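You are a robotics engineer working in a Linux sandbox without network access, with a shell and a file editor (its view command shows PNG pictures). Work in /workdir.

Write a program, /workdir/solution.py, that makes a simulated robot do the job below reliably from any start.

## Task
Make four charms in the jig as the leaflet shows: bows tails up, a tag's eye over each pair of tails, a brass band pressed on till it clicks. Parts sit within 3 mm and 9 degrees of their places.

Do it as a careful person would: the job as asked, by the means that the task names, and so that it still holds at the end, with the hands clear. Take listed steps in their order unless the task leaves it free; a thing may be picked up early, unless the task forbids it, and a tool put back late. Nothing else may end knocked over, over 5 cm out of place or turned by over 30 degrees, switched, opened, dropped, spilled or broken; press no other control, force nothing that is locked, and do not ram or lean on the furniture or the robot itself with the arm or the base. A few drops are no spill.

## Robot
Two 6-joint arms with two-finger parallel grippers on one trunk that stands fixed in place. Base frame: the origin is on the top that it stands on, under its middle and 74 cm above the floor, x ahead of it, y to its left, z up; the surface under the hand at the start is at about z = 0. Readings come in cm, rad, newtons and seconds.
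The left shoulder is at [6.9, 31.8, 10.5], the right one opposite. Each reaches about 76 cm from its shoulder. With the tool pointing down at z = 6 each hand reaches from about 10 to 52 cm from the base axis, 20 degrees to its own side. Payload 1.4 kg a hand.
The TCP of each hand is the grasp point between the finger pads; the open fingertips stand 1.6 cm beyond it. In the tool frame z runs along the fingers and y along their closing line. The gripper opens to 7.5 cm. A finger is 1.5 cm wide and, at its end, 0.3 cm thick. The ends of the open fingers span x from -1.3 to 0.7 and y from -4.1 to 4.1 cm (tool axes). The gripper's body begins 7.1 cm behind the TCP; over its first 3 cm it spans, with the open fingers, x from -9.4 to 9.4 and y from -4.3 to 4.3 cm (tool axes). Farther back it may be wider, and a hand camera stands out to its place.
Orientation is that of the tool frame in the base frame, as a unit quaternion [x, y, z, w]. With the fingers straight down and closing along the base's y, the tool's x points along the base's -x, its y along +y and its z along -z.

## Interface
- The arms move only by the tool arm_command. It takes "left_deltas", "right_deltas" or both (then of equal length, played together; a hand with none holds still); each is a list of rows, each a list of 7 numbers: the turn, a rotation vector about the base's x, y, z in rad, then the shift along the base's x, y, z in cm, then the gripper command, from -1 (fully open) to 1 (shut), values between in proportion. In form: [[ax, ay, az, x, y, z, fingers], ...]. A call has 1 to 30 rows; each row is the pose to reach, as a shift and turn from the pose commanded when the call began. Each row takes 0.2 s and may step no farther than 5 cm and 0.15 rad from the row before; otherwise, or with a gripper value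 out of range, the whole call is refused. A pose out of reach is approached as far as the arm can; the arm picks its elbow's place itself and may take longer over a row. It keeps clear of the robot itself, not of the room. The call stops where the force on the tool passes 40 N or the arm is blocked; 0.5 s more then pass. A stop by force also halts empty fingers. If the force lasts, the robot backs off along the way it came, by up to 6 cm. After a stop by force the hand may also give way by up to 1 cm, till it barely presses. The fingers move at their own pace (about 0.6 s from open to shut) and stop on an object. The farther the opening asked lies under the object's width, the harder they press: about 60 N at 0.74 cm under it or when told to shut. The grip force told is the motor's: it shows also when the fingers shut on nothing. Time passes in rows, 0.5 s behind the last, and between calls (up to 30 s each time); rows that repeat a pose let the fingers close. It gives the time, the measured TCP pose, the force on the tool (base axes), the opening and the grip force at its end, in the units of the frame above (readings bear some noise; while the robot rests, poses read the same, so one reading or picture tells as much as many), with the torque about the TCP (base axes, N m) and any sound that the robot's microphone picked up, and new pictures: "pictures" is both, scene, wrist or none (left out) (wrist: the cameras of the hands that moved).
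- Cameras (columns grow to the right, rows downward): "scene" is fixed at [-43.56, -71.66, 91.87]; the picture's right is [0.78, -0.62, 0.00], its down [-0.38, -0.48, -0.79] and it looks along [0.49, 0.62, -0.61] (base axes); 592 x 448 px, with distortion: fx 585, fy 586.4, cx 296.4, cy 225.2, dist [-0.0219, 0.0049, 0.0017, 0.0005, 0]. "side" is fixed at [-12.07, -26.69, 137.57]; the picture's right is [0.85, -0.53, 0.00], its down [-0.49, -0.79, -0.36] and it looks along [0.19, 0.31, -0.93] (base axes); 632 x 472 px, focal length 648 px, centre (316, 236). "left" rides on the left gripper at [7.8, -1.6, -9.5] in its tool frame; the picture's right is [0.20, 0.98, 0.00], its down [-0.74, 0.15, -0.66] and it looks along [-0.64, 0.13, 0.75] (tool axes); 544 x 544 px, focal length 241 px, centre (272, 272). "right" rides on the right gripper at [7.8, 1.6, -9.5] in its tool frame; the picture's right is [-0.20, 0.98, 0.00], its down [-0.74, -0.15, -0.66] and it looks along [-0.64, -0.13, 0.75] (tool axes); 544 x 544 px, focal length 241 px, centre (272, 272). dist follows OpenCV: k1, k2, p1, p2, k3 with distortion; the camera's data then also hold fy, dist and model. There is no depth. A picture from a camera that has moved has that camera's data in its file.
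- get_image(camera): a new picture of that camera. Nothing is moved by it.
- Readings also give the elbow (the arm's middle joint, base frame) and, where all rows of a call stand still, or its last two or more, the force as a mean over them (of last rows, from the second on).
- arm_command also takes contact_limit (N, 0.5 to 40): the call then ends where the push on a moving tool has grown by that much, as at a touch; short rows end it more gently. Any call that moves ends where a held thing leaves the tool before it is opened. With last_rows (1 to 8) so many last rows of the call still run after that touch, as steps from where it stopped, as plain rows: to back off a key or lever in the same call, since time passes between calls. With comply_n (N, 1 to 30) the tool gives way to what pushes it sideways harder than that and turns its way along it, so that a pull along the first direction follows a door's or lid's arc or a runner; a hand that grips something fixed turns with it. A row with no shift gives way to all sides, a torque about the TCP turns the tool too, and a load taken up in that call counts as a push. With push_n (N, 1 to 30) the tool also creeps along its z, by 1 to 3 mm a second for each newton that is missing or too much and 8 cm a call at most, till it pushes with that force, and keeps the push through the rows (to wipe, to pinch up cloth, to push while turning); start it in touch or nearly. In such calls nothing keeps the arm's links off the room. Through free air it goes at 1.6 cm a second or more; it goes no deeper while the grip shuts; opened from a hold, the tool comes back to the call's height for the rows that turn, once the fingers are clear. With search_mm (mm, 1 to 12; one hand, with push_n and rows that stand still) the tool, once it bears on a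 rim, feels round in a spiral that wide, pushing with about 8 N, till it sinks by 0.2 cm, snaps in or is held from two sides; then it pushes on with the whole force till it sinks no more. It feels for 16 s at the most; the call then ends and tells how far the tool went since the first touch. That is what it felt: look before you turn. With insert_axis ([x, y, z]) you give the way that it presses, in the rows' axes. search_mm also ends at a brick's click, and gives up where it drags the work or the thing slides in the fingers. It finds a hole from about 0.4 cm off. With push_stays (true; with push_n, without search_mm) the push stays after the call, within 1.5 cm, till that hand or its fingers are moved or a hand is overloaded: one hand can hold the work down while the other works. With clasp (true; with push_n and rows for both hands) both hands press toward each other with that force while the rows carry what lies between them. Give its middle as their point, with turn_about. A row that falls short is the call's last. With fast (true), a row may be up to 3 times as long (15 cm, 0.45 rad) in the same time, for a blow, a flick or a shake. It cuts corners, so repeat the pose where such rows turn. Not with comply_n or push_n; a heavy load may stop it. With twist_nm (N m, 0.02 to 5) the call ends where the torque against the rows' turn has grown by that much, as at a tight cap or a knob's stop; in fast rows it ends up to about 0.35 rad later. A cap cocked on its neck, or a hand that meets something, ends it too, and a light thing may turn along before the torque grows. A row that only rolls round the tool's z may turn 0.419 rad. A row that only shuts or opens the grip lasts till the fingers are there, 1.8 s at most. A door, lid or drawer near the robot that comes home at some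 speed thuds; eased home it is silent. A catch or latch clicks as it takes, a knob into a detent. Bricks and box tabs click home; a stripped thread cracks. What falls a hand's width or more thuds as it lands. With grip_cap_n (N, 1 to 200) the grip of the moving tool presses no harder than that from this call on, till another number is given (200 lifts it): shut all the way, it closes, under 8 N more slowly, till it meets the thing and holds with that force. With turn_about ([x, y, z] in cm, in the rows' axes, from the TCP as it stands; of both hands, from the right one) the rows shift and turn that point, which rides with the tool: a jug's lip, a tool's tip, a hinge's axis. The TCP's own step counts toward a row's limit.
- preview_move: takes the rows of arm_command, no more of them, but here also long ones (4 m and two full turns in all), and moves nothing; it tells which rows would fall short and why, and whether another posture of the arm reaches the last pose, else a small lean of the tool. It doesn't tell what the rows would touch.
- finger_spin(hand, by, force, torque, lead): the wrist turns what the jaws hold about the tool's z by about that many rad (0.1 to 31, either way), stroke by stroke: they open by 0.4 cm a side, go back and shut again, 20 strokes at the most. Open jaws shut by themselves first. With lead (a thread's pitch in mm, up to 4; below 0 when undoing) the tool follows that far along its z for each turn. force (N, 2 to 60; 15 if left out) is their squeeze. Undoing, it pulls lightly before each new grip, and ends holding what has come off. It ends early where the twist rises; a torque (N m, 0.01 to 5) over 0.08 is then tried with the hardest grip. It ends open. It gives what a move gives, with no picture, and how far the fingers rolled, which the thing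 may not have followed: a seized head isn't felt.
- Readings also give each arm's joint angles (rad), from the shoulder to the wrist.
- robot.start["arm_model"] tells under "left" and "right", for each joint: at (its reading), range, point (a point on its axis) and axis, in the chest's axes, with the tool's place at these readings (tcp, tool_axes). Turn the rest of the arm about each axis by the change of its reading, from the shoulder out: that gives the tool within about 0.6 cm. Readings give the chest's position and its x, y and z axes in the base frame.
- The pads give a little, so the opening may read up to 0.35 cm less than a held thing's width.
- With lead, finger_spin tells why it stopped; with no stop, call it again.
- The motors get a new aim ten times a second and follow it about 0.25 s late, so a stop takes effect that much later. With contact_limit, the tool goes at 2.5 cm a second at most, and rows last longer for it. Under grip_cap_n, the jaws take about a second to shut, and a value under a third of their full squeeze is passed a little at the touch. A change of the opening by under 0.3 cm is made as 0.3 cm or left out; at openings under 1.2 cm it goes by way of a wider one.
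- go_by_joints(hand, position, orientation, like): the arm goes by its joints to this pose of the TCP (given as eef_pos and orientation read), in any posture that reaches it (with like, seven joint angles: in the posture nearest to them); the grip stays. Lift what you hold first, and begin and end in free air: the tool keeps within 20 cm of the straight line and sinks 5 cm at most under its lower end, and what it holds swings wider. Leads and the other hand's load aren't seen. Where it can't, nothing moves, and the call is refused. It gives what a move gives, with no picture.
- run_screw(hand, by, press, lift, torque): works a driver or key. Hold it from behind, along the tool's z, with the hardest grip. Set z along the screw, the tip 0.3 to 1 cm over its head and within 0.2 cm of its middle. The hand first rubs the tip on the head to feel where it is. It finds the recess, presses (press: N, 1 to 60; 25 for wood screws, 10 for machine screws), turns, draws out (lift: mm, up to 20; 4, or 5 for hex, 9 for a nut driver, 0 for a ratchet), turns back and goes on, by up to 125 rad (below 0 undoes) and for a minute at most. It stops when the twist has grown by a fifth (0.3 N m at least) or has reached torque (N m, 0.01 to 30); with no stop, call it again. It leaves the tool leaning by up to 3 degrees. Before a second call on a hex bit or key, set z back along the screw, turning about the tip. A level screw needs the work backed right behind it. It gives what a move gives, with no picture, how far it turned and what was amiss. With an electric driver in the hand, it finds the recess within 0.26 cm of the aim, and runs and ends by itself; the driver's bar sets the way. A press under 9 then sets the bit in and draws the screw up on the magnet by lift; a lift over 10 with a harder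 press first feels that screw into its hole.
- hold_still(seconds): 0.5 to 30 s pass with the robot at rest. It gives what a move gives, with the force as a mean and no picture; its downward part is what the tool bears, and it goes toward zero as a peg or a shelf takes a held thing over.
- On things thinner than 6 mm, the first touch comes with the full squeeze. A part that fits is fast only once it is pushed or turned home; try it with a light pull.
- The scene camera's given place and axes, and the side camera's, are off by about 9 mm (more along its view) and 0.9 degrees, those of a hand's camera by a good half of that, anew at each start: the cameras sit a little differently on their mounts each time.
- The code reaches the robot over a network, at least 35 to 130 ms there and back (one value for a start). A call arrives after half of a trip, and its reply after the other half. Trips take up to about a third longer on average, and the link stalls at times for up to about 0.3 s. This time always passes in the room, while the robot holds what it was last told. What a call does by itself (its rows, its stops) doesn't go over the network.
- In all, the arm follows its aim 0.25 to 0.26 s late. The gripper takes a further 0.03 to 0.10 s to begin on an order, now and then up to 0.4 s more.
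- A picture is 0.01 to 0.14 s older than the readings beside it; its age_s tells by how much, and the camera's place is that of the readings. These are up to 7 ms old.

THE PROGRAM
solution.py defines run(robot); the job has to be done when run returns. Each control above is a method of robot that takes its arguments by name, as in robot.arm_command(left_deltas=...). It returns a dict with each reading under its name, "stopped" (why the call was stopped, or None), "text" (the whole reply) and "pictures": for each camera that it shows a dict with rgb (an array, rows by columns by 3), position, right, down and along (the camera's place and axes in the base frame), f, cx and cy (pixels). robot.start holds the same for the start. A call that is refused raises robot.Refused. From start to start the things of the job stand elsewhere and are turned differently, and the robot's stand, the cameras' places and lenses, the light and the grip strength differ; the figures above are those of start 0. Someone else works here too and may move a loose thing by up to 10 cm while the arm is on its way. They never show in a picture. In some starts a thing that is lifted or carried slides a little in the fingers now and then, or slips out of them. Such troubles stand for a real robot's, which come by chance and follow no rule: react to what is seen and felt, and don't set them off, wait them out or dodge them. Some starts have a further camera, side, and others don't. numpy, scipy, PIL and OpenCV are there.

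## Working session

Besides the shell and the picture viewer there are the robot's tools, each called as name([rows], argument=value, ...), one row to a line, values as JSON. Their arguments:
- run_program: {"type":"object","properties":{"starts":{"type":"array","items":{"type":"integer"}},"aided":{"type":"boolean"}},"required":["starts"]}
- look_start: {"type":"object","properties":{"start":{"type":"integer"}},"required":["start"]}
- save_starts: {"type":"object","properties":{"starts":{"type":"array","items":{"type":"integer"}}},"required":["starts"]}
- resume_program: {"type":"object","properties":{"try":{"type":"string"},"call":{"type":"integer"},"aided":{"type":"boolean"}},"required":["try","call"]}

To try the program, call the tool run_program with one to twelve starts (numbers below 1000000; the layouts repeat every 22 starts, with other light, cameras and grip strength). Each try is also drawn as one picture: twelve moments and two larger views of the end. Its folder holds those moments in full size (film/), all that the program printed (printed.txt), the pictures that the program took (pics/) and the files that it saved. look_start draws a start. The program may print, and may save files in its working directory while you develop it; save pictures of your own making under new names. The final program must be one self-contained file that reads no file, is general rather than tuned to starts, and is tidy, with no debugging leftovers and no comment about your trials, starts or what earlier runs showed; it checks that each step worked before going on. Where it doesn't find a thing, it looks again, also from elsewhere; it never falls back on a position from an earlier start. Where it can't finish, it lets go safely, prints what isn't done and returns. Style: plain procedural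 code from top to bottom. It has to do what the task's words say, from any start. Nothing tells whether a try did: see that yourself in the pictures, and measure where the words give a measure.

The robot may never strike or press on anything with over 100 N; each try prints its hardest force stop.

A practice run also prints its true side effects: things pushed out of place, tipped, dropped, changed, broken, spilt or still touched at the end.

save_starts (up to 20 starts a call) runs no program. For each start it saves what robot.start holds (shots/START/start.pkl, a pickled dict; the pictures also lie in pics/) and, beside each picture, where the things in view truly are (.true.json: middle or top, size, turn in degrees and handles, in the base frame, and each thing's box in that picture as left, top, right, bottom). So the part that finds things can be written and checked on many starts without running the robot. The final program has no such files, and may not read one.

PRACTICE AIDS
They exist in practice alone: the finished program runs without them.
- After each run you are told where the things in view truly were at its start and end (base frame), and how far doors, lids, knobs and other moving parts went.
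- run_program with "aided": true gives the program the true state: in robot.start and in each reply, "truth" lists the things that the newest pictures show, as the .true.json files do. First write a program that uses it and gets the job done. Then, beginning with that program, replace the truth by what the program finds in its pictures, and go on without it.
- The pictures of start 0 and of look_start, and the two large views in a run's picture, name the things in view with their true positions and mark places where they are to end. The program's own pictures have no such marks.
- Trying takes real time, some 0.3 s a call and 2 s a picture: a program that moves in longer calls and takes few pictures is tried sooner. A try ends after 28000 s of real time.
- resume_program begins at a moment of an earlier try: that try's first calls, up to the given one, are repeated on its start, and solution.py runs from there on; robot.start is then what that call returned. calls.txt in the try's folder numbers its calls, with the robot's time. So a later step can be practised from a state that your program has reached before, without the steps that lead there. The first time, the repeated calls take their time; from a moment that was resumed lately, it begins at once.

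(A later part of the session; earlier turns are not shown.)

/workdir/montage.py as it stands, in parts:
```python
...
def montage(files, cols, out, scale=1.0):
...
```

```bash
cd /workdir && cat geo.py ef.py ba1.py ba3.py km.py lay.py montage.py
```

```text
import numpy as np, cv2
def back(pic,uv,z):
    uv=np.atleast_2d(np.array(uv,float))
    n=(uv-[pic['cx'],pic['cy']])/[pic['f'],pic.get('fy',pic['f'])]
    d=n[:,:1]*pic['right']+n[:,1:]*pic['down']+pic['along']
    return pic['position']+d*((z-pic['position'][2])/d[:,2])[:,None]
def proj(pic,P):
    d=np.array(P,float)-pic['position']
    z=d@pic['along']
    return np.stack([pic['cx']+pic['f']*(d@pic['right'])/z,pic['cy']+pic.get('fy',pic['f'])*(d@pic['down'])/z],-1)
def ortho(pic,x0,x1,y0,y1,z,s):
    X,Y=np.meshgrid(x1-np.arange(int((x1-x0)*s))/s,y1-np.arange(int((y1-y0)*s))/s,indexing='ij')
    uv=proj(pic,np.stack([X,Y,0*X+z],-1)).astype(np.float32)
    return cv2.remap(pic['rgb'][...,::-1],uv[...,0],uv[...,1],cv2.INTER_CUBIC)
def zoom(rgb,u0,v0,u1,v1,s,grid=10):
    im=cv2.resize(np.ascontiguousarray(rgb[v0:v1,u0:u1,::-1]),None,fx=s,fy=s,interpolation=cv2.INTER_CUBIC)
    if grid:
        for u in range((u0//grid+1)*grid,u1,grid):
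            x=int((u-u0+.5)*s); cv2.line(im,(x,0),(x,8),(0,255,255),1)
            if u%(grid*2)==0: cv2.putText(im,str(u),(x-12,20),0,.4,(0,255,255),1)
        for v in range((v0//grid+1)*grid,v1,grid):
            y=int((v-v0+.5)*s); cv2.line(im,(0,y),(8,y),(0,255,255),1)
            if v%(grid*2)==0: cv2.putText(im,str(v),(10,y+4),0,.4,(0,255,255),1)
    return im
import numpy as np, cv2
from scipy.spatial.transform import Rotation as Rot
def camof(pic):
    R=np.stack([pic['right'],pic['down'],pic['along']],1)
    return Rot.from_matrix(R).as_matrix(),np.array(pic['position'],float)
def pix(pic,Pc): return Pc[...,:2]/Pc[...,2:]*pic['f']+[pic['cx']-.5,pic['cy']-.5]
def seg(a,b,out,kind,step=0.25,trim=0.08):
    a,b=np.array(a,float),np.array(b,float); L=np.linalg.norm(b-a); n=max(2,int(L/step))
    return n,a,b,np.array(out,float),kind,trim/L
def hidden(P,eye,boxes):
    d=eye-P; hid=np.zeros(len(P),bool)
    with np.errstate(divide='ignore',invalid='ignore'):
        for lo,hi in boxes:
            t0=(np.array(lo)+.02-P)/d; t1=(np.array(hi)-.02-P)/d
            a=np.minimum(t0,t1).max(1); b=np.maximum(t0,t1).min(1)
            hid|=(a<b)&(b>0)&(a<1)
    return hid
def profiles(img,uv,n,reach):
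    s=np.arange(-reach-2,reach+2.01,.5); t=n[:,::-1]*[1,-1]
    acc=0
    for k in (-1,0,1):
        g=(uv[:,None]+n[:,None]*s[None,:,None]+k*t[:,None]).astype(np.float32)
        acc=acc+cv2.remap(img,g[...,0],g[...,1],cv2.INTER_LINEAR,borderMode=cv2.BORDER_REPLICATE)
    return s,acc/3
KER=np.array([-.06,-.25,-.5,-.48,0,.48,.5,.25,.06]);
def steps(img,uv,n,w,reach):
    s,pr=profiles(img,uv,n,reach)
    g=sum(KER[k]*pr[:,k:len(s)-8+k] for k in range(9)); s=s[4:-4]
    sc=np.where(np.abs(w).sum(1)[:,None]>0,np.einsum('nsc,nc->ns',g,w),np.linalg.norm(g,axis=2))
    pk=(sc[:,1:-1]>=sc[:,:-2])&(sc[:,1:-1]>sc[:,2:])
    k=np.argmax(np.where(pk,sc[:,1:-1],-1e9)*np.exp(-.5*(s[1:-1]/reach)**2),1)+1; i=np.arange(len(uv))
    a,b,c=sc[i,k-1],sc[i,k],sc[i,k+1]
    off=s[k]+.25*(a-c)/np.minimum(a-2*b+c,-1e-6)
    return off,np.where(pk.any(1),b,0)
import pickle,sys
from ef import *
from geo import zoom
from scipy.optimize import least_squares
np.set_printoptions(precision=3,suppress=True,linewidth=170)
G=dict(PX=4.204,PY=15,SX=3.262,SY=14.124,SZ=.975,SR=.42,pitch=6.663,px=2.103,pw=.99,pl=2.915,pz=1.614,iw=.531,il=2.441,sx=-1.874,sw=.572,sl=1.403,si=1.0,sz=3.267,sf=2.8,lx0=-4.031,lx1=-2.954,ly=5.55,PZ=.8)
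GREEN=(-.7,.7,0); DARK=(-.58,-.58,-.58); ANY=(0,0,0); LIGHT=(.58,.58,.58)
def model(g):
    globals().update(g)
    P=[];T=[];O=[];W=[];K=[]
    def line(a,b,o,w,n,k):
        a,b=np.array(a,float),np.array(b,float)
        for f in (np.arange(n)+1)/(n+1): P.append(a+(b-a)*f);T.append(b-a);O.append(o);W.append(w);K.append(k)
    def rect(x0,x1,y0,y1,z,sg,w,nx,ny,k):
        line((x0,y0,z),(x0,y1,z),(-sg,0,0),w,ny,k);line((x1,y0,z),(x1,y1,z),(sg,0,0),w,ny,k)
        line((x0,y0,z),(x1,y0,z),(0,-sg,0),w,nx,k);line((x0,y1,z),(x1,y1,z),(0,sg,0),w,nx,k)
    boxes=[((-PX,-PY,0),(PX,PY,PZ))]
    rect(-PX,PX,-PY,PY,PZ,1,GREEN,24,60,0); rect(-PX,PX,-PY,PY,0,1,GREEN,24,60,1)
    rect(lx0,lx1,-ly,ly,PZ,1,ANY,3,20,5)
    for a in (-1,1):
        for b in (-1,1):
            for t in np.arange(12)*np.pi/6:
                o=np.array([np.cos(t),np.sin(t),0]); P.append(np.array([a*SX,b*SY,SZ])+SR*o);T.append((-o[1],o[0],0));O.append(o);W.append(LIGHT);K.append(6)
    for k in range(4):
        y=(k-1.5)*pitch
        rect(px-pw,px+pw,y-pl,y+pl,pz,1,DARK,6,14,2); rect(px-iw,px+iw,y-il,y+il,pz,-1,DARK,3,12,3)
        boxes+=[((sx-sw,y-sl,0),(sx+sw,y+sl,sf)),((sx-sw,y-sl,0),(sx+sw,y-si,sz)),((sx-sw,y+si,0),(sx+sw,y+sl,sz))]
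        rect(sx-sw,sx+sw,y-sl,y-si,sz,1,DARK,4,1,4); rect(sx-sw,sx+sw,y+si,y+sl,sz,1,DARK,4,1,4)
        for a in (-1,1): line((sx+a*sw,y-si,sf),(sx+a*sw,y+si,sf),(a,0,0),DARK,6,7)
    return [np.array(a,float) for a in (P,T,O,W,K)]+[boxes]
def match(pic,R,c,M,reach,kinds):
    P,T,O,W,K,boxes=M
    facing=((c-P)*O).sum(1)>0
    ok=np.isin(K,kinds)&~hidden(P,c,boxes)&np.where(K==0,~facing,True)&np.where(np.isin(K,(1,)),facing,True)&np.where(K==6,~facing,True)
    Pc=(P-c)@R; ok&=Pc[:,2]>1; uv=pix(pic,Pc); ok&=((uv>3)&(uv<540)).all(1)
    ok&=uv[:,1]<215+np.abs(uv[:,0]-270)*.1
    i=np.nonzero(ok)[0]; uv=uv[i]
    t=pix(pic,Pc[i]+.001*T[i]@R)-uv; t/=np.linalg.norm(t,axis=1)[:,None]; n=t[:,::-1]*[1,-1]
    n*=np.sign(((pix(pic,Pc[i]+.001*O[i]@R)-uv)*n).sum(1))[:,None]
    off,st=steps(pic['rgb'].astype(np.float32),uv,n,W[i],reach)
    g=st>8
    return i[g],(uv+n*off[:,None])[g],n[g]
def fit(pic,R,c,M):
    for reach,kinds in ((25,(0,1)),(10,(0,1)),(4,(0,1)),(3,range(8)),(2,range(8))):
        i,uv,n=match(pic,R,c,M,reach,list(kinds)); P=M[0][i]; R0,c0=R,c
        f=lambda x:np.r_[((pix(pic,(P-c0-x[3:])@(Rot.from_rotvec(x[:3]).as_matrix()@R0))-uv)*n).sum(1),x[:3]*10,x[3:]*.5]
        r=least_squares(f,np.zeros(6),loss='cauchy',f_scale=reach/6); R=Rot.from_rotvec(r.x[:3]).as_matrix()@R0; c=c0+r.x[3:]
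    return R,c,r.fun[:-6]
if __name__=='__main__':
    V=[]
    L=dict(pickle.load(open('runs/005_start18/log.pkl','rb')))
    R0=Rot.from_rotvec([-0.035,-0.037,-0.026]).as_matrix(); t0=np.array([24.35,4,0])
    M=model(G)
    for k in range(9):
        pic=L['jig%d'%k]['pictures']['left']; R,c=camof(pic); R,c,r=fit(pic,R0.T@R,R0.T@(c-t0),M)
        print(k,len(r),np.median(np.abs(r)),c); V.append([pic,R,c])
    keys=[k for k in G if k not in ('PY','PZ')]
    for it in range(3):
        M=model(G); ms=[match(p,R,c,M,2,list(range(8))) for p,R,c in V]
        def f(x):
            P=model({**G,**dict(zip(keys,x[6*len(V):]))})[0]
            return np.concatenate([((pix(p,(P[i]-c-x[6*k+3:6*k+6])@(Rot.from_rotvec(x[6*k:6*k+3]).as_matrix()@R))-uv)*n).sum(1) for k,((p,R,c),(i,uv,n)) in enumerate(zip(V,ms))])
        r=least_squares(f,np.r_[np.zeros(6*len(V)),[G[k] for k in keys]],loss='cauchy',f_scale=.3)
        G.update(zip(keys,r.x[6*len(V):]))
        for k,v in enumerate(V): v[1]=Rot.from_rotvec(r.x[6*k:6*k+3]).as_matrix()@v[1]; v[2]=v[2]+r.x[6*k+3:6*k+6]
        Ks=np.concatenate([M[4][m[0]] for m in ms])
        print({k:round(float(v),3) for k,v in G.items()},[round(np.median(np.abs(r.fun[Ks==k])),2) for k in range(8)])
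    pickle.dump(V,open('v/V18.pkl','wb'))
    for p,R,c in V:
        Rr,cr=camof(p); D=Rr@R.T; print(np.degrees(Rot.from_matrix(D).as_rotvec()),cr-D@c,cr-c)
    ims=[]
    for k in (2,4):
        p,R,c=V[k]; im=zoom(p['rgb'],0,0,544,240,3.4,0); i,uv,n=ms[k]
        for u in pix(p,(model(G)[0][i]-c)@R): cv2.circle(im,tuple(((u+.5)*3.4).astype(int)),1,(0,0,255),-1)
        ims.append(im)
    cv2.imwrite('v/a.png',np.vstack(ims))
import pickle,sys
from ef import *
from geo import zoom
from montage import montage
from scipy.optimize import least_squares
np.set_printoptions(precision=3,suppress=True,linewidth=170)
def mount(r,h,pic=None):
    pic=pic or r['pictures'][h]
    R,c=camof(pic); Rt=Rot.from_quat(r[h+'_orientation']).as_matrix()
    return Rt.T@R,Rt.T@(c-r[h+'_eef_pos'])
# per finger (y outward): near inner, near outer, kink, upper outer, far corner, far upper
V0=np.array([[[.6,0,1.45],[.6,.25,1.45],[.6,.8,-1.4],[.7,2.3,-5.2],[-.6,0,1.55],[-3.5,0,-3.]]]*2)
V0=np.array(pickle.load(open('v/finger.pkl','rb'))) if len(sys.argv)>1 else V0
EDG=[(0,1,(0,0,1),2),(1,2,(0,1,0),12),(2,3,(0,1,0),14),(0,4,(0,-1,0),4),(4,5,(0,-1,0),14)]
def model(V,gap,h):
    P=[];T=[];O=[];K=[]
    for f,sg in enumerate((1,-1)):
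        m=np.array([1,sg*(1 if h=='right' else -1),1.])
        for k,(a,b,o,n) in enumerate(EDG):
            if k>=3 and (gap/2<(1.6+.8 if f==0 else .4)): continue
            for t in (np.arange(n)+1.5)/(n+2):
                P.append((V[f,a]+(V[f,b]-V[f,a])*t+[0,gap/2,0])*m);T.append((V[f,b]-V[f,a])*m);O.append(o*m);K.append(k+5*f)
    return [np.array(a,float) for a in (P,T,O,K)]
def normals(pic,R,c,M):
    P,T,O,K=M; Pc=(P-c)@R; uv=pix(pic,Pc)
    t=pix(pic,Pc+.001*T@R)-uv; t/=np.linalg.norm(t,axis=1)[:,None]; n=t[:,::-1]*[1,-1]
    n*=np.sign(((pix(pic,Pc+.001*O@R)-uv)*n).sum(1))[:,None]
    return uv,n
def match(pic,R,c,M,reach):
    uv,n=normals(pic,R,c,M)
    off,st=steps(pic['rgb'].astype(np.float32),uv,n,np.zeros((len(uv),3)),reach); g=st>10
    return np.nonzero(g)[0],(uv+n*off[:,None])[g],n[g]
def coarse(pic,R,c,M):
    im=cv2.GaussianBlur(np.sqrt(pic['rgb'].astype(np.float32)),(0,0),1.5); gx=cv2.Sobel(im,-1,1,0); gy=cv2.Sobel(im,-1,0,1)
    uv,n=normals(pic,R,c,M); a=np.arange(-1.5,1.51,.1); D=np.stack(np.meshgrid(a,a,a),-1).reshape(-1,3)
    sc=np.zeros(len(D))
    for P,nn in zip(M[0],n):
        u=np.clip(np.rint(pix(pic,(P-c-D)@R)),0,543).astype(int)
        sc+=np.minimum(np.linalg.norm(gx[u[:,1],u[:,0]]*nn[0]+gy[u[:,1],u[:,0]]*nn[1],axis=1),4)
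    return c+D[sc.argmax()]
def fit(pic,R,c,M):
    R0,c0=R,c; x=np.r_[0,0,0,coarse(pic,R,c,M)-c]
    for reach in (6,3,2):
        i,uv,n=match(pic,Rot.from_rotvec(x[:3]).as_matrix()@R0,c0+x[3:],M,reach); P=M[0][i]
        f=lambda x:np.r_[((pix(pic,(P-c0-x[3:])@(Rot.from_rotvec(x[:3]).as_matrix()@R0))-uv)*n).sum(1),x[:3]*100,x[3:]*.5]
        r=least_squares(f,x,loss='cauchy',f_scale=reach/5); x=r.x
    return x,r.fun[:-6]
if __name__=='__main__':
    groups=[]
    for s in range(20):
        r=pickle.load(open(f'shots/{s}/start.pkl','rb'))
        for h in ('left','right'): groups.append((h,mount(r,h),[(r['pictures'][h],r[h+'_finger_gap'])]))
    L=dict(pickle.load(open('runs/006_start6/log.pkl','rb')))
    for h in ('left','right'): groups.append((h,mount(L['open0'],h),[(L['open%d'%k]['pictures'][h],L['open%d'%k][h+'_finger_gap']) for k in range(6)]))
    L=dict(pickle.load(open('runs/004_start9/log.pkl','rb')))
    groups.append(('left',mount(L['jig5'],'left'),[(L[k]['pictures']['left'],L[k]['left_finger_gap']) for k in ('jig5','jig5c','bow7')]))
    V=V0; X=np.array([fit(v[0][0],*m,model(V,v[0][1],h))[0] for h,m,v in groups])
    def cam(m,x): return Rot.from_rotvec(x[:3]).as_matrix()@m[0],m[1]+x[3:]
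    for reach in (5,3,2,2):
        ms=[[match(p,*cam(m,x),model(V,g,h),reach) for p,g in v] for (h,m,v),x in zip(groups,X)]
        n0=sum(len(a[0]) for b in ms for a in b)
        def f(z):
            W=z[:36].reshape(2,6,3); Y=z[36:].reshape(-1,6); o=[]; cache={}
            for (h,m,v),x,mm in zip(groups,Y,ms):
                R,c=cam(m,x)
                for (p,g),(i,uv,n) in zip(v,mm):
                    if (g,h) not in cache: cache[g,h]=model(W,g,h)[0]
                    o.append(((pix(p,(cache[g,h][i]-c)@R)-uv)*n).sum(1))
            return np.concatenate(o+[(Y*[30,30,30,.6,.6,.6]).ravel(),(W-V0).ravel()*.7,(W[0,[0,1,4]]-W[1,[0,1,4]]).ravel()*10])
        z=np.r_[V.ravel(),X.ravel()]
        sp=np.zeros((len(f(z)),len(z)),bool); sp[:,:36]=True; row=0
        for k,mm in enumerate(ms):
            n=sum(len(a[0]) for a in mm); sp[row:row+n,36+6*k:42+6*k]=True; row+=n
        sp[n0:n0+X.size,36:]=np.eye(X.size,dtype=bool)
        from scipy.optimize._numdiff import approx_derivative, group_columns
        gc=group_columns(sp)
        for it in range(5):
            e=f(z); J=approx_derivative(f,z,method='2-point',sparsity=(sp,gc),abs_step=1e-6).toarray(); w=np.ones(len(e)); w[:n0]=1/(1+(e[:n0]/(reach/6))**2)
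            z=z-np.linalg.solve(J.T@(J*w[:,None]),J.T@(e*w))
        V=z[:36].reshape(2,6,3); X=z[36:].reshape(-1,6); print(np.median(np.abs(f(z)[:n0])))
    print(V); print(np.degrees(X[:,:3]).std(0),X[:,3:].std(0),X[:,3:].mean(0),np.abs(X[:,3:]).max(0))
    Ks=np.concatenate([model(V,g,h)[3][a[0]] for (h,m,v),mm in zip(groups,ms) for (p,g),a in zip(v,mm)]); e=f(z)[:n0]
    print([round(np.median(np.abs(e[Ks==k])),2) for k in range(10)])
    print([round(np.median(np.abs(((pix(v[0][0],(model(V,v[0][1],h)[0][mm[0][0]]-cam(m,x)[1])@cam(m,x)[0])-mm[0][1])*mm[0][2]).sum(1))),2).item() for (h,m,v),x,mm in zip(groups,X,ms)])
    pickle.dump(V,open('v/finger.pkl','wb'))
    ims=[]
    for k in (0,4):
        h,m,v=groups[-2]; R,c=cam(m,X[-2]); p,g=v[k]; im=zoom((255*(p['rgb']/255.)**.6).astype(np.uint8),80,215,500,400,4.4,0)
        for u in pix(p,(model(V,g,h)[0]-c)@R): cv2.circle(im,tuple(((u+.5-[80,215])*4.4).astype(int)),2,(0,0,255),-1)
        ims.append(im)
    cv2.imwrite('v/a.png',np.vstack(ims))
import pickle
from ef import *
import ba3
from scipy.optimize import least_squares
exec(open('kin2.py').read())
np.set_printoptions(precision=2,suppress=True,linewidth=170)
ba3.V0=pickle.load(open('v/finger.pkl','rb'))
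L=dict(pickle.load(open('runs/005_start18/log.pkl','rb'))); V=pickle.load(open('v/V18.pkl','rb')); h='left'
xs=[]
for k in range(9):
    r=L['jig%d'%k]; m=ba3.mount(r,h); x,e=ba3.fit(r['pictures'][h],*m,ba3.model(ba3.V0,7.5,h)); 
    xs.append((Rot.from_rotvec(x[:3]).as_matrix()@m[0],m[1]+x[3:])); print(m[1],np.degrees(Rot.from_matrix(xs[-1][0]@xs[0][0].T).as_rotvec()),xs[-1][1],np.median(np.abs(e)))
Rm,cm=Rot.from_matrix([a for a,b in xs]).mean().as_matrix(),np.mean([b for a,b in xs],0)
D=[]
for k in range(9):
    r=L['jig%d'%k]; q=ik(h,np.array(r[h+'_eef_pos']),Rot.from_quat(r[h+'_orientation']).as_matrix())
    Rt=V[k][1]@Rm.T; D.append((q,V[k][2]-Rt@cm,Rt))
def f(x):
    o=[]
    for q,p,R in D:
        A=Rz(x[2]); o.append(ik(h,A@p+[x[0],x[1],0],A@R)-q-x[3:])
    return np.r_[np.concatenate(o)*1000,x[3]*1e4]
r=least_squares(f,[24,4,0,0,0,0,0,0,0]); print(r.x[:3],r.x[3:]*1000)
for (q,_,_),e in zip(D,r.fun[:-1].reshape(-1,6)): print(q,e)
import json,glob,pickle,sys
for s in range(22):
    try: d=pickle.load(open(f'shots/{s}/start.pkl','rb'))
    except: continue
    th={}
    for f in glob.glob(f'shots/{s}/pics/*.true.json'):
        for t in json.load(open(f))['things']:
            th[(t['name'],tuple(t['centre']))]=t
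    print('== start',s,list(d['pictures']),'L',d['left_eef_pos'],'R',d['right_eef_pos'],'chest',d['chest position'], d['arm_model']['left']['point'][0],d['arm_model']['right']['point'][0])
    print('   scene',d['pictures']['scene']['position'],d['pictures']['scene']['f'],d['pictures']['scene']['rgb'].shape, 'side', (d['pictures']['side']['position'],d['pictures']['side']['f']) if 'side' in d['pictures'] else None, d['pictures']['left']['f'],d['pictures']['left']['rgb'].shape,d['pictures']['right']['f'], 'dist' in d['pictures']['left'])
    for n in sorted(set(k[0] for k in th)):
        print('  ',n,[(t['centre'],t['yaw'])+((t['tilt'],) if t['tilt'] else ()) for k,t in th.items() if k[0]==n], set(tuple(t['size']) for k,t in th.items() if k[0]==n))
import sys, cv2, numpy as np
def montage(files, cols, out, scale=1.0):
    ims=[cv2.imread(f) if isinstance(f,str) else f for f in files]
    ims=[cv2.resize(i,None,fx=scale,fy=scale,interpolation=cv2.INTER_CUBIC if scale>1 else cv2.INTER_AREA) for i in ims]
    h=max(i.shape[0] for i in ims); w=max(i.shape[1] for i in ims)
    rows=(len(ims)+cols-1)//cols
    M=np.zeros((rows*h,cols*w,3),np.uint8)
    for k,i in enumerate(ims):
        M[k//cols*h:k//cols*h+i.shape[0],k%cols*w:k%cols*w+i.shape[1]]=i
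    cv2.imwrite(out,M)
if __name__=='__main__':
    montage(sys.argv[4:],int(sys.argv[2]),sys.argv[1],float(sys.argv[3]))
```

```bash
cd /workdir && python3 lay.py | cut -c1-330 | grep -v scene
```

```text
   blank tag [([17.6, -4.5, 2.0], -32.0), ([15.3, -8.3, 2.0], -32.0), ([12.9, -12.0, 2.0], -32.0), ([10.6, -15.7, 2.0], -32.0)] {(5.2, 1.8, 0.3)}
   bow holder [([20.2, 40.6, 0.8], -50.0)] {(14.4, 10.4, 1.6)}
   box of crimp bands [([63.6, -29.0, 4.0], -96.0)] {(15.0, 11.0, 8.0)}
   brass crimp band [([33.8, -7.3, 0.5], 39.0), ([26.2, -7.4, 1.3], -97.0), ([39.4, 14.2, 0.5], 19.0), ([37.3, 3.7, 0.5], 178.0)] {(1.2, 1.2, 1.0)}
   stiff-tailed bow [([15.5, 41.3, 2.8], -50.0), ([20.0, 35.8, 2.8], -50.0), ([20.4, 45.4, 2.8], -50.0), ([25.0, 39.9, 2.8], -50.0)] {(4.6, 0.8, 4.0)}
   tag rest [([16.7, -11.7, 0.9], -122.0)] {(17.6, 13.2, 1.8)}
   blank tag [([19.8, -11.0, 2.0], 17.0), ([21.1, -15.2, 2.0], 17.0), ([22.5, -19.4, 2.0], 17.0), ([23.8, -23.6, 2.0], 17.0)] {(5.2, 1.8, 0.3)}
   bow holder [([17.5, 42.1, 0.8], -74.0)] {(14.4, 10.4, 1.6)}
   box of crimp bands [([63.6, -29.0, 4.0], -96.0)] {(15.0, 11.0, 8.0)}
   brass crimp band [([39.2, -9.4, 0.5], -51.0), ([34.7, 10.6, 0.5], 48.0), ([33.3, 15.7, 0.5], -9.0)] {(1.2, 1.2, 1.0)}
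   leaflet [([52.3, 21.0, 13.3], -84.0)] {(42.0, 19.3, 26.5)}
   red cord cone [([63.6, 57.0, 8.4], -90.0)] {(10.4, 10.4, 16.8)}
   stiff-tailed bow [([13.5, 44.7, 2.8], -74.0), ([15.4, 37.8, 2.8], -74.0), ([19.6, 46.5, 2.8], -74.0), ([21.6, 39.5, 2.8], -74.0)] {(4.6, 0.8, 4.0)}
   tag rest [([24.7, -16.4, 0.9], -73.0)] {(17.6, 13.2, 1.8)}
   blank tag [([30.2, 10.1, 2.0], 2.0), ([30.4, 5.7, 2.0], 2.0), ([30.6, 1.3, 2.0], 2.0), ([30.7, -3.1, 2.0], 2.0)] {(5.2, 1.8, 0.3)}
   bow holder [([33.3, 54.2, 0.8], -78.0)] {(14.4, 10.4, 1.6)}
   box of crimp bands [([58.6, -19.0, 4.0], -96.0)] {(15.0, 11.0, 8.0)}
   brass crimp band [([15.9, 21.1, 1.3], -2.0), ([27.6, 38.3, 0.5], 91.0), ([26.8, 22.4, 0.5], -112.0), ([30.0, 24.7, 0.5], 18.0)] {(1.2, 1.2, 1.0)}
   leaflet [([52.2, 30.2, 13.3], -90.0)] {(42.0, 19.3, 26.5)}
   stiff-tailed bow [([29.5, 57.1, 2.8], -78.0), ([31.0, 50.0, 2.8], -78.0), ([35.7, 58.4, 2.8], -78.0), ([37.2, 51.4, 2.8], -78.0)] {(4.6, 0.8, 4.0)}
   tag rest [([33.5, 3.6, 0.9], -88.0)] {(17.6, 13.2, 1.8)}
   blank tag [([17.1, -37.3, 2.0], 0.0), ([17.2, -41.7, 2.0], 0.0), ([17.2, -46.1, 2.0], 0.0), ([17.2, -50.5, 2.0], 0.0)] {(5.2, 1.8, 0.3)}
   bow holder [([14.5, 2.0, 0.8], -122.0)] {(14.4, 10.4, 1.6)}
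   brass crimp band [([33.5, -54.0, 0.5], -3.0), ([16.1, -12.9, 0.5], -177.0), ([33.7, -43.6, 0.5], -175.0), ([32.4, -22.6, 0.5], 178.0)] {(1.2, 1.2, 1.0)}
   leaflet [([49.7, -9.2, 13.3], -102.0)] {(42.0, 19.3, 26.5)}
   red cord cone [([63.6, 27.0, 8.4], -90.0)] {(10.4, 10.4, 16.8)}
   stiff-tailed bow [([13.7, 6.8, 2.8], -122.0), ([9.8, 0.7, 2.8], -122.0), ([19.1, 3.4, 2.8], -122.0), ([15.2, -2.7, 2.8], -122.0)] {(4.6, 0.8, 4.0)}
   tag rest [([20.2, -43.8, 0.9], -90.0)] {(17.6, 13.2, 1.8)}
   blank tag [([22.1, -40.2, 2.0], -12.0), ([21.1, -44.5, 2.0], -12.0), ([20.2, -48.8, 2.0], -12.0), ([19.2, -53.1, 2.0], -12.0)] {(5.2, 1.8, 0.3)}
   bow holder [([30.7, 14.5, 0.8], -82.0)] {(14.4, 10.4, 1.6)}
   brass crimp band [([36.7, -22.6, 0.5], -96.0), ([31.8, -25.1, 0.5], -37.0), ([28.6, -33.3, 0.5], 101.0), ([31.6, -21.0, 0.5], 78.0)] {(1.2, 1.2, 1.0)}
   leaflet [([53.9, -4.0, 13.3], -76.0)] {(42.0, 19.3, 26.5)}
   red cord cone [([63.6, 27.0, 8.4], -90.0)] {(10.4, 10.4, 16.8)}
   stiff-tailed bow [([27.0, 17.6, 2.8], -82.0), ([28.1, 10.5, 2.8], -82.0), ([33.4, 18.5, 2.8], -82.0), ([34.4, 11.4, 2.8], -82.0)] {(4.6, 0.8, 4.0)}
   tag rest [([23.6, -47.3, 0.9], -102.0)] {(17.6, 13.2, 1.8)}
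   blank tag [([22.7, -18.8, 2.0], -21.0), ([21.1, -22.9, 2.0], -21.0), ([19.6, -27.0, 2.0], -21.0), ([18.0, -31.1, 2.0], -21.0)] {(5.2, 1.8, 0.3)}
   bow holder [([28.9, 34.2, 0.8], -65.0)] {(14.4, 10.4, 1.6)}
   box of crimp bands [([63.6, -39.0, 4.0], -96.0)] {(15.0, 11.0, 8.0)}
   brass crimp band [([51.5, -23.9, 0.5], 145.0), ([36.9, -24.6, 0.5], 9.0)] {(1.2, 1.2, 1.0)}
   leaflet [([52.3, 6.4, 13.3], -98.0)] {(42.0, 19.3, 26.5)}
   red cord cone [([63.6, 47.0, 8.4], -90.0)] {(10.4, 10.4, 16.8)}
   stiff-tailed bow [([24.5, 36.1, 2.8], -65.0), ([27.5, 29.6, 2.8], -65.0), ([30.3, 38.8, 2.8], -65.0), ([33.3, 32.2, 2.8], -65.0)] {(4.6, 0.8, 4.0)}
   tag rest [([23.2, -26.0, 0.9], -111.0)] {(17.6, 13.2, 1.8)}
   blank tag [([16.8, -39.2, 2.0], -20.0), ([15.4, -43.4, 2.0], -20.0), ([13.9, -47.5, 2.0], -20.0), ([12.4, -51.6, 2.0], -20.0)] {(5.2, 1.8, 0.3)}
   bow holder [([23.2, 11.5, 0.8], -77.0)] {(14.4, 10.4, 1.6)}
   brass crimp band [([17.8, -64.0, 0.5], 11.0), ([39.2, -43.9, 0.5], -9.0), ([33.2, -16.5, 0.5], -9.0), ([33.2, -19.7, 0.5], 120.0)] {(1.2, 1.2, 1.0)}
   leaflet [([57.1, -14.0, 13.3], -96.0)] {(42.0, 19.3, 26.5)}
   red cord cone [([63.6, 27.0, 8.4], -90.0)] {(10.4, 10.4, 16.8)}
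   stiff-tailed bow [([19.3, 14.3, 2.8], -77.0), ([20.8, 7.3, 2.8], -77.0), ([25.5, 15.7, 2.8], -77.0), ([27.1, 8.7, 2.8], -77.0)] {(4.6, 0.8, 4.0)}
   tag rest [([17.4, -46.4, 0.9], -110.0)] {(17.6, 13.2, 1.8)}
   blank tag [([25.4, -29.9, 2.0], -23.0), ([23.7, -34.0, 2.0], -23.0), ([21.9, -38.0, 2.0], -23.0), ([20.2, -42.1, 2.0], -23.0)] {(5.2, 1.8, 0.3)}
   bow holder [([25.0, 26.1, 0.8], -123.0)] {(14.4, 10.4, 1.6)}
   brass crimp band [([32.6, -16.9, 0.5], 128.0), ([9.0, -0.6, 0.5], 5.0), ([27.1, -22.9, 0.5], -92.0), ([41.4, -49.4, 0.5], 38.0)] {(1.2, 1.2, 1.0)}
   leaflet [([49.9, -9.9, 13.3], -94.0)] {(42.0, 19.3, 26.5)}
   red cord cone [([63.6, 37.0, 8.4], -90.0)] {(10.4, 10.4, 16.8)}
   stiff-tailed bow [([24.2, 30.9, 2.8], -123.0), ([20.3, 24.8, 2.8], -123.0), ([29.6, 27.4, 2.8], -123.0), ([25.7, 21.3, 2.8], -123.0)] {(4.6, 0.8, 4.0)}
   tag rest [([25.6, -37.2, 0.9], -113.0)] {(17.6, 13.2, 1.8)}
   blank tag [([12.3, -5.7, 2.0], 3.0), ([12.6, -10.1, 2.0], 3.0), ([12.8, -14.5, 2.0], 3.0), ([13.0, -18.9, 2.0], 3.0)] {(5.2, 1.8, 0.3)}
   bow holder [([28.2, 42.8, 0.8], -116.0)] {(14.4, 10.4, 1.6)}
   box of crimp bands [([63.6, -29.0, 4.0], -96.0)] {(15.0, 11.0, 8.0)}
   brass crimp band [([35.7, 5.5, 0.5], 36.0), ([35.3, 23.6, 0.5], -177.0), ([33.2, -2.2, 0.5], -171.0), ([36.0, -18.5, 0.5], 76.0)] {(1.2, 1.2, 1.0)}
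   leaflet [([56.3, 7.4, 13.3], -104.0)] {(42.0, 19.3, 26.5)}
   stiff-tailed bow [([26.9, 47.4, 2.8], -116.0), ([23.8, 40.9, 2.8], -116.0), ([32.7, 44.7, 2.8], -116.0), ([29.6, 38.2, 2.8], -116.0)] {(4.6, 0.8, 4.0)}
   tag rest [([15.7, -12.1, 0.9], -87.0)] {(17.6, 13.2, 1.8)}
   blank tag [([12.6, -8.6, 2.0], 3.0), ([12.8, -13.0, 2.0], 3.0), ([13.1, -17.4, 2.0], 3.0), ([13.3, -21.8, 2.0], 3.0)] {(5.2, 1.8, 0.3)}
   bow holder [([23.0, 43.6, 0.8], -56.0)] {(14.4, 10.4, 1.6)}
   box of crimp bands [([58.6, -29.0, 4.0], -96.0)] {(15.0, 11.0, 8.0)}
   brass crimp band [([5.1, -14.2, 0.5], 91.0), ([11.8, 16.1, 0.5], 12.0), ([29.4, 16.6, 0.5], -149.0), ([36.5, -23.0, 0.5], 30.0)] {(1.2, 1.2, 1.0)}
   leaflet [([44.1, 2.7, 13.3], -97.0)] {(42.0, 19.3, 26.5)}
   stiff-tailed bow [([18.4, 44.8, 2.8], -56.0), ([22.4, 38.8, 2.8], -56.0), ([23.7, 48.3, 2.8], -56.0), ([27.7, 42.4, 2.8], -56.0)] {(4.6, 0.8, 4.0)}
   tag rest [([16.0, -15.0, 0.9], -87.0)] {(17.6, 13.2, 1.8)}
   blank tag [([10.4, 1.4, 2.0], 2.0), ([10.5, -3.0, 2.0], 2.0), ([10.7, -7.4, 2.0], 2.0), ([10.8, -11.8, 2.0], 2.0)] {(5.2, 1.8, 0.3)}
   bow holder [([11.9, 57.3, 0.8], -68.0)] {(14.4, 10.4, 1.6)}
   box of crimp bands [([53.6, -19.0, 4.0], -96.0)] {(15.0, 11.0, 8.0)}
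   brass crimp band [([26.5, -18.7, 0.5], 49.0), ([28.6, 4.3, 0.5], 0.0), ([22.2, 7.7, 0.5], -84.0), ([18.8, -20.6, 0.5], -126.0)] {(1.2, 1.2, 1.0)}
   leaflet [([45.3, 18.9, 13.3], -86.0)] {(42.0, 19.3, 26.5)}
   stiff-tailed bow [([7.6, 59.5, 2.8], -68.0), ([10.3, 52.8, 2.8], -68.0), ([13.5, 61.9, 2.8], -68.0), ([16.2, 55.2, 2.8], -68.0)] {(4.6, 0.8, 4.0)}
   tag rest [([13.6, -5.1, 0.9], -88.0)] {(17.6, 13.2, 1.8)}
   blank tag [([29.9, -38.0, 2.0], 1.0), ([30.0, -42.4, 2.0], 1.0), ([30.1, -46.8, 2.0], 1.0), ([30.3, -51.2, 2.0], 1.0)] {(5.2, 1.8, 0.3)}
   bow holder [([17.4, 7.3, 0.8], -61.0)] {(14.4, 10.4, 1.6)}
   brass crimp band [([36.2, -31.3, 0.5], 132.0), ([14.2, -9.8, 0.5], 106.0), ([33.3, -26.5, 0.5], 125.0), ([28.9, -24.7, 1.3], 66.0)] {(1.2, 1.2, 1.0)}
   leaflet [([51.7, -7.1, 13.3], -98.0)] {(42.0, 19.3, 26.5)}
   red cord cone [([63.6, 27.0, 8.4], -90.0)] {(10.4, 10.4, 16.8)}
   stiff-tailed bow [([12.8, 8.8, 2.8], -61.0), ([16.3, 2.6, 2.8], -61.0), ([18.4, 12.0, 2.8], -61.0), ([21.9, 5.7, 2.8], -61.0)] {(4.6, 0.8, 4.0)}
   tag rest [([33.1, -44.5, 0.9], -89.0)] {(17.6, 13.2, 1.8)}
   blank tag [([30.5, -37.6, 2.0], -13.0), ([29.5, -41.9, 2.0], -13.0), ([28.6, -46.2, 2.0], -13.0), ([27.6, -50.4, 2.0], -13.0)] {(5.2, 1.8, 0.3)}
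   bow holder [([14.4, 9.7, 0.8], -91.0)] {(14.4, 10.4, 1.6)}
   box of crimp bands [([63.6, -59.0, 4.0], -96.0)] {(15.0, 11.0, 8.0)}
   brass crimp band [([36.2, -6.6, 0.5], 168.0), ([21.2, -62.8, 0.5], 169.0), ([2.0, -53.0, 0.5], -68.0)] {(1.2, 1.2, 1.0)}
   leaflet [([54.8, -11.9, 13.3], -90.0)] {(42.0, 19.3, 26.5)}
   red cord cone [([63.6, 27.0, 8.4], -90.0)] {(10.4, 10.4, 16.8)}
   stiff-tailed bow [([11.3, 13.4, 2.8], -91.0), ([11.2, 6.2, 2.8], -91.0), ([17.7, 13.3, 2.8], -91.0), ([17.6, 6.1, 2.8], -91.0)] {(4.6, 0.8, 4.0)}
   tag rest [([32.0, -44.7, 0.9], -103.0)] {(17.6, 13.2, 1.8)}
   blank tag [([12.8, -4.4, 2.0], -4.0), ([12.5, -8.8, 2.0], -4.0), ([12.2, -13.2, 2.0], -4.0), ([11.9, -17.6, 2.0], -4.0)] {(5.2, 1.8, 0.3)}
   bow holder [([31.1, 51.5, 0.8], -123.0)] {(14.4, 10.4, 1.6)}
   box of crimp bands [([63.6, -24.0, 4.0], -96.0)] {(15.0, 11.0, 8.0)}
   brass crimp band [([42.0, -12.3, 0.5], 44.0)] {(1.2, 1.2, 1.0)}
   leaflet [([55.4, 12.0, 13.3], -86.0)] {(42.0, 19.3, 26.5)}
   red cord cone [([63.6, 62.0, 8.4], -90.0)] {(10.4, 10.4, 16.8)}
   stiff-tailed bow [([30.3, 56.3, 2.8], -123.0), ([26.4, 50.2, 2.8], -123.0), ([35.7, 52.8, 2.8], -123.0), ([31.8, 46.7, 2.8], -123.0)] {(4.6, 0.8, 4.0)}
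   tag rest [([15.3, -11.2, 0.9], -94.0)] {(17.6, 13.2, 1.8)}
   blank tag [([14.2, -5.1, 2.0], -20.0), ([12.7, -9.2, 2.0], -20.0), ([11.2, -13.4, 2.0], -20.0), ([9.7, -17.5, 2.0], -20.0)] {(5.2, 1.8, 0.3)}
   bow holder [([13.4, 47.5, 0.8], -108.0)] {(14.4, 10.4, 1.6)}
   box of crimp bands [([58.6, -24.0, 4.0], -96.0)] {(15.0, 11.0, 8.0)}
   brass crimp band [([9.2, 17.9, 0.5], -40.0), ([15.7, -15.7, 1.3], 126.0), ([19.5, -4.9, 1.3], -20.0), ([32.6, 16.9, 0.5], -68.0)] {(1.2, 1.2, 1.0)}
   leaflet [([49.0, 20.7, 13.3], -96.0)] {(42.0, 19.3, 26.5)}
   stiff-tailed bow [([11.4, 51.9, 2.8], -108.0), ([9.2, 45.0, 2.8], -108.0), ([17.5, 49.9, 2.8], -108.0), ([15.3, 43.1, 2.8], -108.0)] {(4.6, 0.8, 4.0)}
   tag rest [([14.8, -12.3, 0.9], -110.0)] {(17.6, 13.2, 1.8)}
   blank tag [([22.2, -27.4, 2.0], -1.0), ([22.1, -31.8, 2.0], -1.0), ([22.0, -36.2, 2.0], -1.0), ([21.9, -40.6, 2.0], -1.0)] {(5.2, 1.8, 0.3)}
   box of crimp bands [([63.6, -49.0, 4.0], -96.0)] {(15.0, 11.0, 8.0)}
   brass crimp band [([32.7, -14.3, 0.5], 95.0), ([40.7, -39.1, 0.5], 13.0), ([38.4, -26.0, 0.5], -61.0), ([34.5, 2.0, 0.5], -2.0)] {(1.2, 1.2, 1.0)}
   leaflet [([58.1, -8.5, 13.3], -91.0)] {(42.0, 19.3, 26.5)}
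   red cord cone [([63.6, 37.0, 8.4], -90.0)] {(10.4, 10.4, 16.8)}
   stiff-tailed bow [([11.8, 19.1, 2.8], -127.0), ([7.4, 13.4, 2.8], -127.0), ([16.9, 15.2, 2.8], -127.0), ([12.5, 9.5, 2.8], -127.0)] {(4.6, 0.8, 4.0)}
   tag rest [([25.1, -34.1, 0.9], -91.0)] {(17.6, 13.2, 1.8)}
   blank tag [([19.1, -39.7, 2.0], -7.0), ([18.6, -44.1, 2.0], -7.0), ([18.0, -48.4, 2.0], -7.0), ([17.5, -52.8, 2.0], -7.0)] {(5.2, 1.8, 0.3)}
   bow holder [([12.8, 14.8, 0.8], -127.0)] {(14.4, 10.4, 1.6)}
   brass crimp band [([28.6, -18.8, 1.3], -165.0), ([33.8, -42.8, 0.5], 34.0), ([34.6, -50.5, 0.5], -27.0), ([34.7, -23.3, 0.5], 178.0)] {(1.2, 1.2, 1.0)}
   leaflet [([52.2, -26.8, 13.3], -99.0)] {(42.0, 19.3, 26.5)}
   red cord cone [([63.6, 27.0, 8.4], -90.0)] {(10.4, 10.4, 16.8)}
   stiff-tailed bow [([12.4, 19.6, 2.8], -127.0), ([8.1, 13.8, 2.8], -127.0), ([17.5, 15.7, 2.8], -127.0), ([13.2, 10.0, 2.8], -127.0)] {(4.6, 0.8, 4.0)}
   tag rest [([21.3, -46.6, 0.9], -97.0)] {(17.6, 13.2, 1.8)}
   blank tag [([23.6, -6.9, 2.0], 0.0), ([23.6, -11.3, 2.0], 0.0), ([23.6, -15.7, 2.0], 0.0), ([23.6, -20.1, 2.0], 0.0)] {(5.2, 1.8, 0.3)}
   bow holder [([16.7, 46.0, 0.8], -121.0)] {(14.4, 10.4, 1.6)}
   box of crimp bands [([63.6, -29.0, 4.0], -96.0)] {(15.0, 11.0, 8.0)}
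   brass crimp band [([28.7, -0.7, 0.5], -35.0), ([13.6, -21.0, 0.5], -34.0), ([32.4, -8.4, 1.3], -92.0), ([16.8, -11.1, 0.5], -162.0)] {(1.2, 1.2, 1.0)}
   leaflet [([49.6, 12.7, 13.3], -80.0)] {(42.0, 19.3, 26.5)}
   stiff-tailed bow [([15.8, 50.7, 2.8], -121.0), ([12.1, 44.6, 2.8], -121.0), ([21.3, 47.5, 2.8], -121.0), ([17.6, 41.3, 2.8], -121.0)] {(4.6, 0.8, 4.0)}
   tag rest [([26.6, -13.5, 0.9], -90.0)] {(17.6, 13.2, 1.8)}
   blank tag [([34.2, -18.1, 2.0], -16.0), ([33.0, -22.3, 2.0], -16.0), ([31.8, -26.5, 2.0], -16.0), ([30.6, -30.8, 2.0], -16.0)] {(5.2, 1.8, 0.3)}
   bow holder [([21.8, 31.9, 0.8], -107.0)] {(14.4, 10.4, 1.6)}
   box of crimp bands [([63.6, -39.0, 4.0], -96.0)] {(15.0, 11.0, 8.0)}
   brass crimp band [([30.0, -12.4, 0.5], 81.0), ([25.9, -9.2, 1.3], 10.0), ([16.2, 11.2, 0.5], 9.0), ([17.6, -21.2, 0.5], 174.0)] {(1.2, 1.2, 1.0)}
   leaflet [([49.9, 12.3, 13.3], -107.0)] {(42.0, 19.3, 26.5)}
   stiff-tailed bow [([19.8, 36.3, 2.8], -107.0), ([17.7, 29.4, 2.8], -107.0), ([25.9, 34.4, 2.8], -107.0), ([23.8, 27.5, 2.8], -107.0)] {(4.6, 0.8, 4.0)}
   tag rest [([35.3, -25.2, 0.9], -106.0)] {(17.6, 13.2, 1.8)}
   blank tag [([28.6, -10.3, 2.0], 6.0), ([29.1, -14.7, 2.0], 6.0), ([29.6, -19.1, 2.0], 6.0), ([30.0, -23.5, 2.0], 6.0)] {(5.2, 1.8, 0.3)}
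   bow holder [([21.6, 41.1, 0.8], -80.0)] {(14.4, 10.4, 1.6)}
   box of crimp bands [([63.6, -29.0, 4.0], -96.0)] {(15.0, 11.0, 8.0)}
   brass crimp band [([8.6, -11.1, 0.5], 46.0), ([25.3, 11.0, 1.3], -69.0), ([32.7, -4.5, 0.5], -102.0), ([24.2, 7.8, 1.3], 162.0)] {(1.2, 1.2, 1.0)}
   leaflet [([49.4, 26.8, 13.3], -86.0)] {(42.0, 19.3, 26.5)}
   stiff-tailed bow [([17.8, 44.1, 2.8], -80.0), ([19.1, 37.0, 2.8], -80.0), ([24.1, 45.2, 2.8], -80.0), ([25.4, 38.1, 2.8], -80.0)] {(4.6, 0.8, 4.0)}
   tag rest [([32.3, -16.6, 0.9], -84.0)] {(17.6, 13.2, 1.8)}
   blank tag [([19.5, -5.7, 2.0], -13.0), ([18.5, -10.0, 2.0], -13.0), ([17.5, -14.2, 2.0], -13.0), ([16.5, -18.5, 2.0], -13.0)] {(5.2, 1.8, 0.3)}
   bow holder [([18.6, 44.9, 0.8], -56.0)] {(14.4, 10.4, 1.6)}
   box of crimp bands [([63.6, -29.0, 4.0], -96.0)] {(15.0, 11.0, 8.0)}
   brass crimp band [([40.6, 8.1, 0.5], 35.0), ([35.2, -13.7, 0.5], -104.0), ([30.7, -32.7, 0.5], -2.0), ([12.5, 15.9, 0.5], -166.0)] {(1.2, 1.2, 1.0)}
   leaflet [([54.4, 5.2, 13.3], -91.0)] {(42.0, 19.3, 26.5)}
   stiff-tailed bow [([14.0, 46.1, 2.8], -56.0), ([18.0, 40.1, 2.8], -56.0), ([19.3, 49.7, 2.8], -56.0), ([23.3, 43.7, 2.8], -56.0)] {(4.6, 0.8, 4.0)}
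   tag rest [([20.9, -12.8, 0.9], -103.0)] {(17.6, 13.2, 1.8)}
   blank tag [([26.7, -10.5, 2.0], 13.0), ([27.7, -14.8, 2.0], 13.0), ([28.7, -19.1, 2.0], 13.0), ([29.8, -23.4, 2.0], 13.0)] {(5.2, 1.8, 0.3)}
   bow holder [([16.9, 46.0, 0.8], -66.0)] {(14.4, 10.4, 1.6)}
   box of crimp bands [([63.6, -29.0, 4.0], -96.0)] {(15.0, 11.0, 8.0)}
   brass crimp band [([19.6, 12.3, 0.6], 92.0, 90), ([12.5, 21.2, 0.5], 179.0), ([13.9, 11.1, 0.5], -69.0), ([15.6, -24.7, 0.5], 139.0)] {(1.2, 1.2, 1.0)}
   leaflet [([46.4, 22.6, 13.3], -89.0)] {(42.0, 19.3, 26.5)}
   stiff-tailed bow [([12.5, 48.0, 2.8], -66.0), ([15.4, 41.5, 2.8], -66.0), ([18.3, 50.6, 2.8], -66.0), ([21.3, 44.1, 2.8], -66.0)] {(4.6, 0.8, 4.0)}
   tag rest [([31.1, -16.2, 0.9], -77.0)] {(17.6, 13.2, 1.8)}
```

View /workdir/start0/pics/000_scene.png

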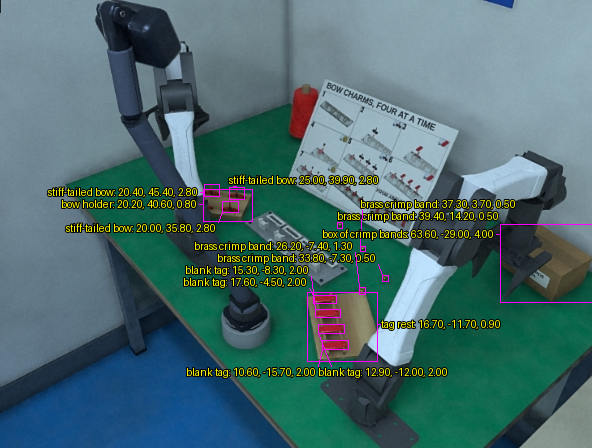

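```bash
cd /workdir && ls runs/* | head -80; ls runs/005_start18/pics; cat e2.py; cat e3.py
```

```text
runs/003_start9:
pics

runs/004_start9:
calls.txt
film
film.png
log.pkl
pics
printed.txt
solution.py

runs/005_start18:
calls.txt
film
film.png
log.pkl
pics
printed.txt
solution.py

runs/006_start2:
calls.txt
film
film.png
log.pkl
pics
printed.txt
solution.py

runs/006_start6:
calls.txt
film
film.png
log.pkl
pics
printed.txt
solution.py
000_left.json
000_left.png
000_right.json
000_right.png
000_scene.json
000_scene.png
000_side.json
000_side.png
005_left.json
005_left.png
007_left.json
007_left.png
009_left.json
009_left.png
012_left.json
012_left.png
014_left.json
014_left.png
017_left.json
017_left.png
019_left.json
019_left.png
022_left.json
022_left.png
024_left.json
024_left.png
029_left.json
029_left.png
034_left.json
034_left.png
038_left.json
038_left.png
042_left.json
042_left.png
045_left.json
045_left.png
050_left.json
050_left.png
053_right.json
053_right.png
054_left.json
054_left.png
056_right.json
056_right.png
057_left.json
057_left.png
065_right.json
065_right.png
069_right.json
069_right.png
074_right.json
074_right.png
def run(robot):
    begin(robot)
    def shot(h,p,R,tag,**kw):
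        if jgo(h,p,R,tag=tag+'_m',**kw) is None: return
        t=time.time(); go(h,p,R,tag=tag,pictures='wrist'); show(h,tag); print('dt',S['dt'],time.time()-t)
    def close(h,T,d,az,pitch,tag):
        p,R=view(h,T,d,az,pitch)
        jgo(h,p+[0,0,4],R); shot(h,p,R,tag); jgo(h,p+[0,0,5],R)
    jgo('left',[25,35,16],Rdown(0)); jgo('right',[22,-50,16],Rdown(-50))
    h='left'
    k=0
    for p,yaw,pi in [([27,4,16],-8,0),([27,4,9],-8,0),([29,-3,7],-50,10),([28,12,7],20,0),([28,-3,5],-8,0),([30,2,6],-8,0),([30,4,9],-30,25),([24,4,9],-8,-10),([22,4,9],-100,0)]:
        shot(h,p,Rdown(yaw,pi),'jig%d'%k); k+=1
    jgo(h,[28,-5,14],Rdown(-60,45))
    close(h,[25.5,-5,2],7,-60,50,'jigc')
    close(h,[25.9,-9.2,1.3],5,-50,45,'bandc')
    close(h,[30,-12.4,.5],6,-40,50,'bandc2')
    close(h,[35.5,-18.5,2],5,-60,45,'tagc')
    close(h,[35.5,-18.5,2],6,-95,60,'tagc2')
    shot(h,[38,-19,6],Rdown(-16),'tagd')
    jgo(h,[30,0,16],Rdown(-40))
    # look at the other gripper
    jgo('right',[25,-22,12],Rdown(0),g=0.4)
    shot(h,[24,-10,14],Rdown(-70,50),'grip1')
    shot('right',[25,-22,12],Rdown(90),'grip2r'); snap('left','grip2')
    shot('right',[25,-22,12],Rdown(110),'grip3r',g=0.7); snap('left','grip3')
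    jgo(h,[25,20,18],Rdown(-30)); jgo(h,[15,55,18],Rdown(70))
    h='right'
    jgo(h,[22,0,18],Rdown(60,20),g=-1); jgo(h,[22,25,16],Rdown(70,50))
    close(h,[17.7,29.4,3],6,70,62,'bowc')
    close(h,[23.8,27.5,3],5.5,35,62,'bowc2')
    close(h,[23.8,27.5,3],5.5,105,60,'bowc3')
    end()
def run(robot):
    begin(robot)
    if robot.start['pictures']['scene']['position'][1]>-60:
        h='left'   # start 2
        jgo(h,[28,32,14],Rdown(0)); jgo(h,[28,52,14],Rdown(12))
        shot(h,[37,55,12],Rdown(12),'hold0'); shot(h,[31,50,7],Rdown(12),'hold1'); shot(h,[35.7,58.4,7],Rdown(50,10),'hold2')
        shot(h,[33,55,9],Rdown(100,0),'hold3'); shot(h,[34,54,9],Rdown(-30,0),'hold4')
        jgo(h,[33,60,12],Rdown(20,40))
        close(h,[29.5,57.1,3],6,12,55,'bowc',18)
        close(h,[29.5,57.1,3],5.5,50,62,'bowc2',18)
        close(h,[31,50,3],5.5,100,55,'bowc3',18)
    else:
        jgo('left',[30,30,14],Rdown(0)); jgo('right',[30,-30,14],Rdown(0))
        jgo('right',[22,-8,12],Rdown(0)); 
        for k,g in enumerate((-1,-.5,0,.4,.7,1)):
            rows=[[0,0,0,0,0,0,g]]*3
            note(robot.arm_command(left_deltas=rows,right_deltas=rows,pictures='wrist'),'open%d'%k); show('left'); show('right')
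        S['gleft']=1;S['gright']=0.3
        delta('right',[0,0,0],n=3)
        shot('left',[20,10,14],Rdown(-60,50),'grip0')
        for k,yaw in enumerate((30,75,120)):
            jgo('right',[27,-10,8],Rdown(yaw)); note(robot.hold_still(seconds=0.5),'st%d'%k); snap('left','grip%d'%(k+1))
    end()
```

```bash
cd /workdir && python3 - <<'E'
import pickle,cv2
from montage import montage
L=dict(pickle.load(open('runs/004_start9/log.pkl','rb')))
ims=[]
for t in ['jig14','jig8','jig5c','bow12','bow7','tag12','tag5']:
    p=list(L[t]['pictures'].values())[0]; ims.append(p['rgb'][...,::-1].copy())
L=dict(pickle.load(open('runs/006_start2/log.pkl','rb')))
for t in ['hold1','bowc2']:
    p=list(L[t]['pictures'].values())[0]; ims.append(p['rgb'][...,::-1].copy())
montage(ims,3,'v/a.png',1.0)
E
```

```text
Traceback (most recent call last):
  File "<stdin>", line 6, in <module>
IndexError: list index out of range
```

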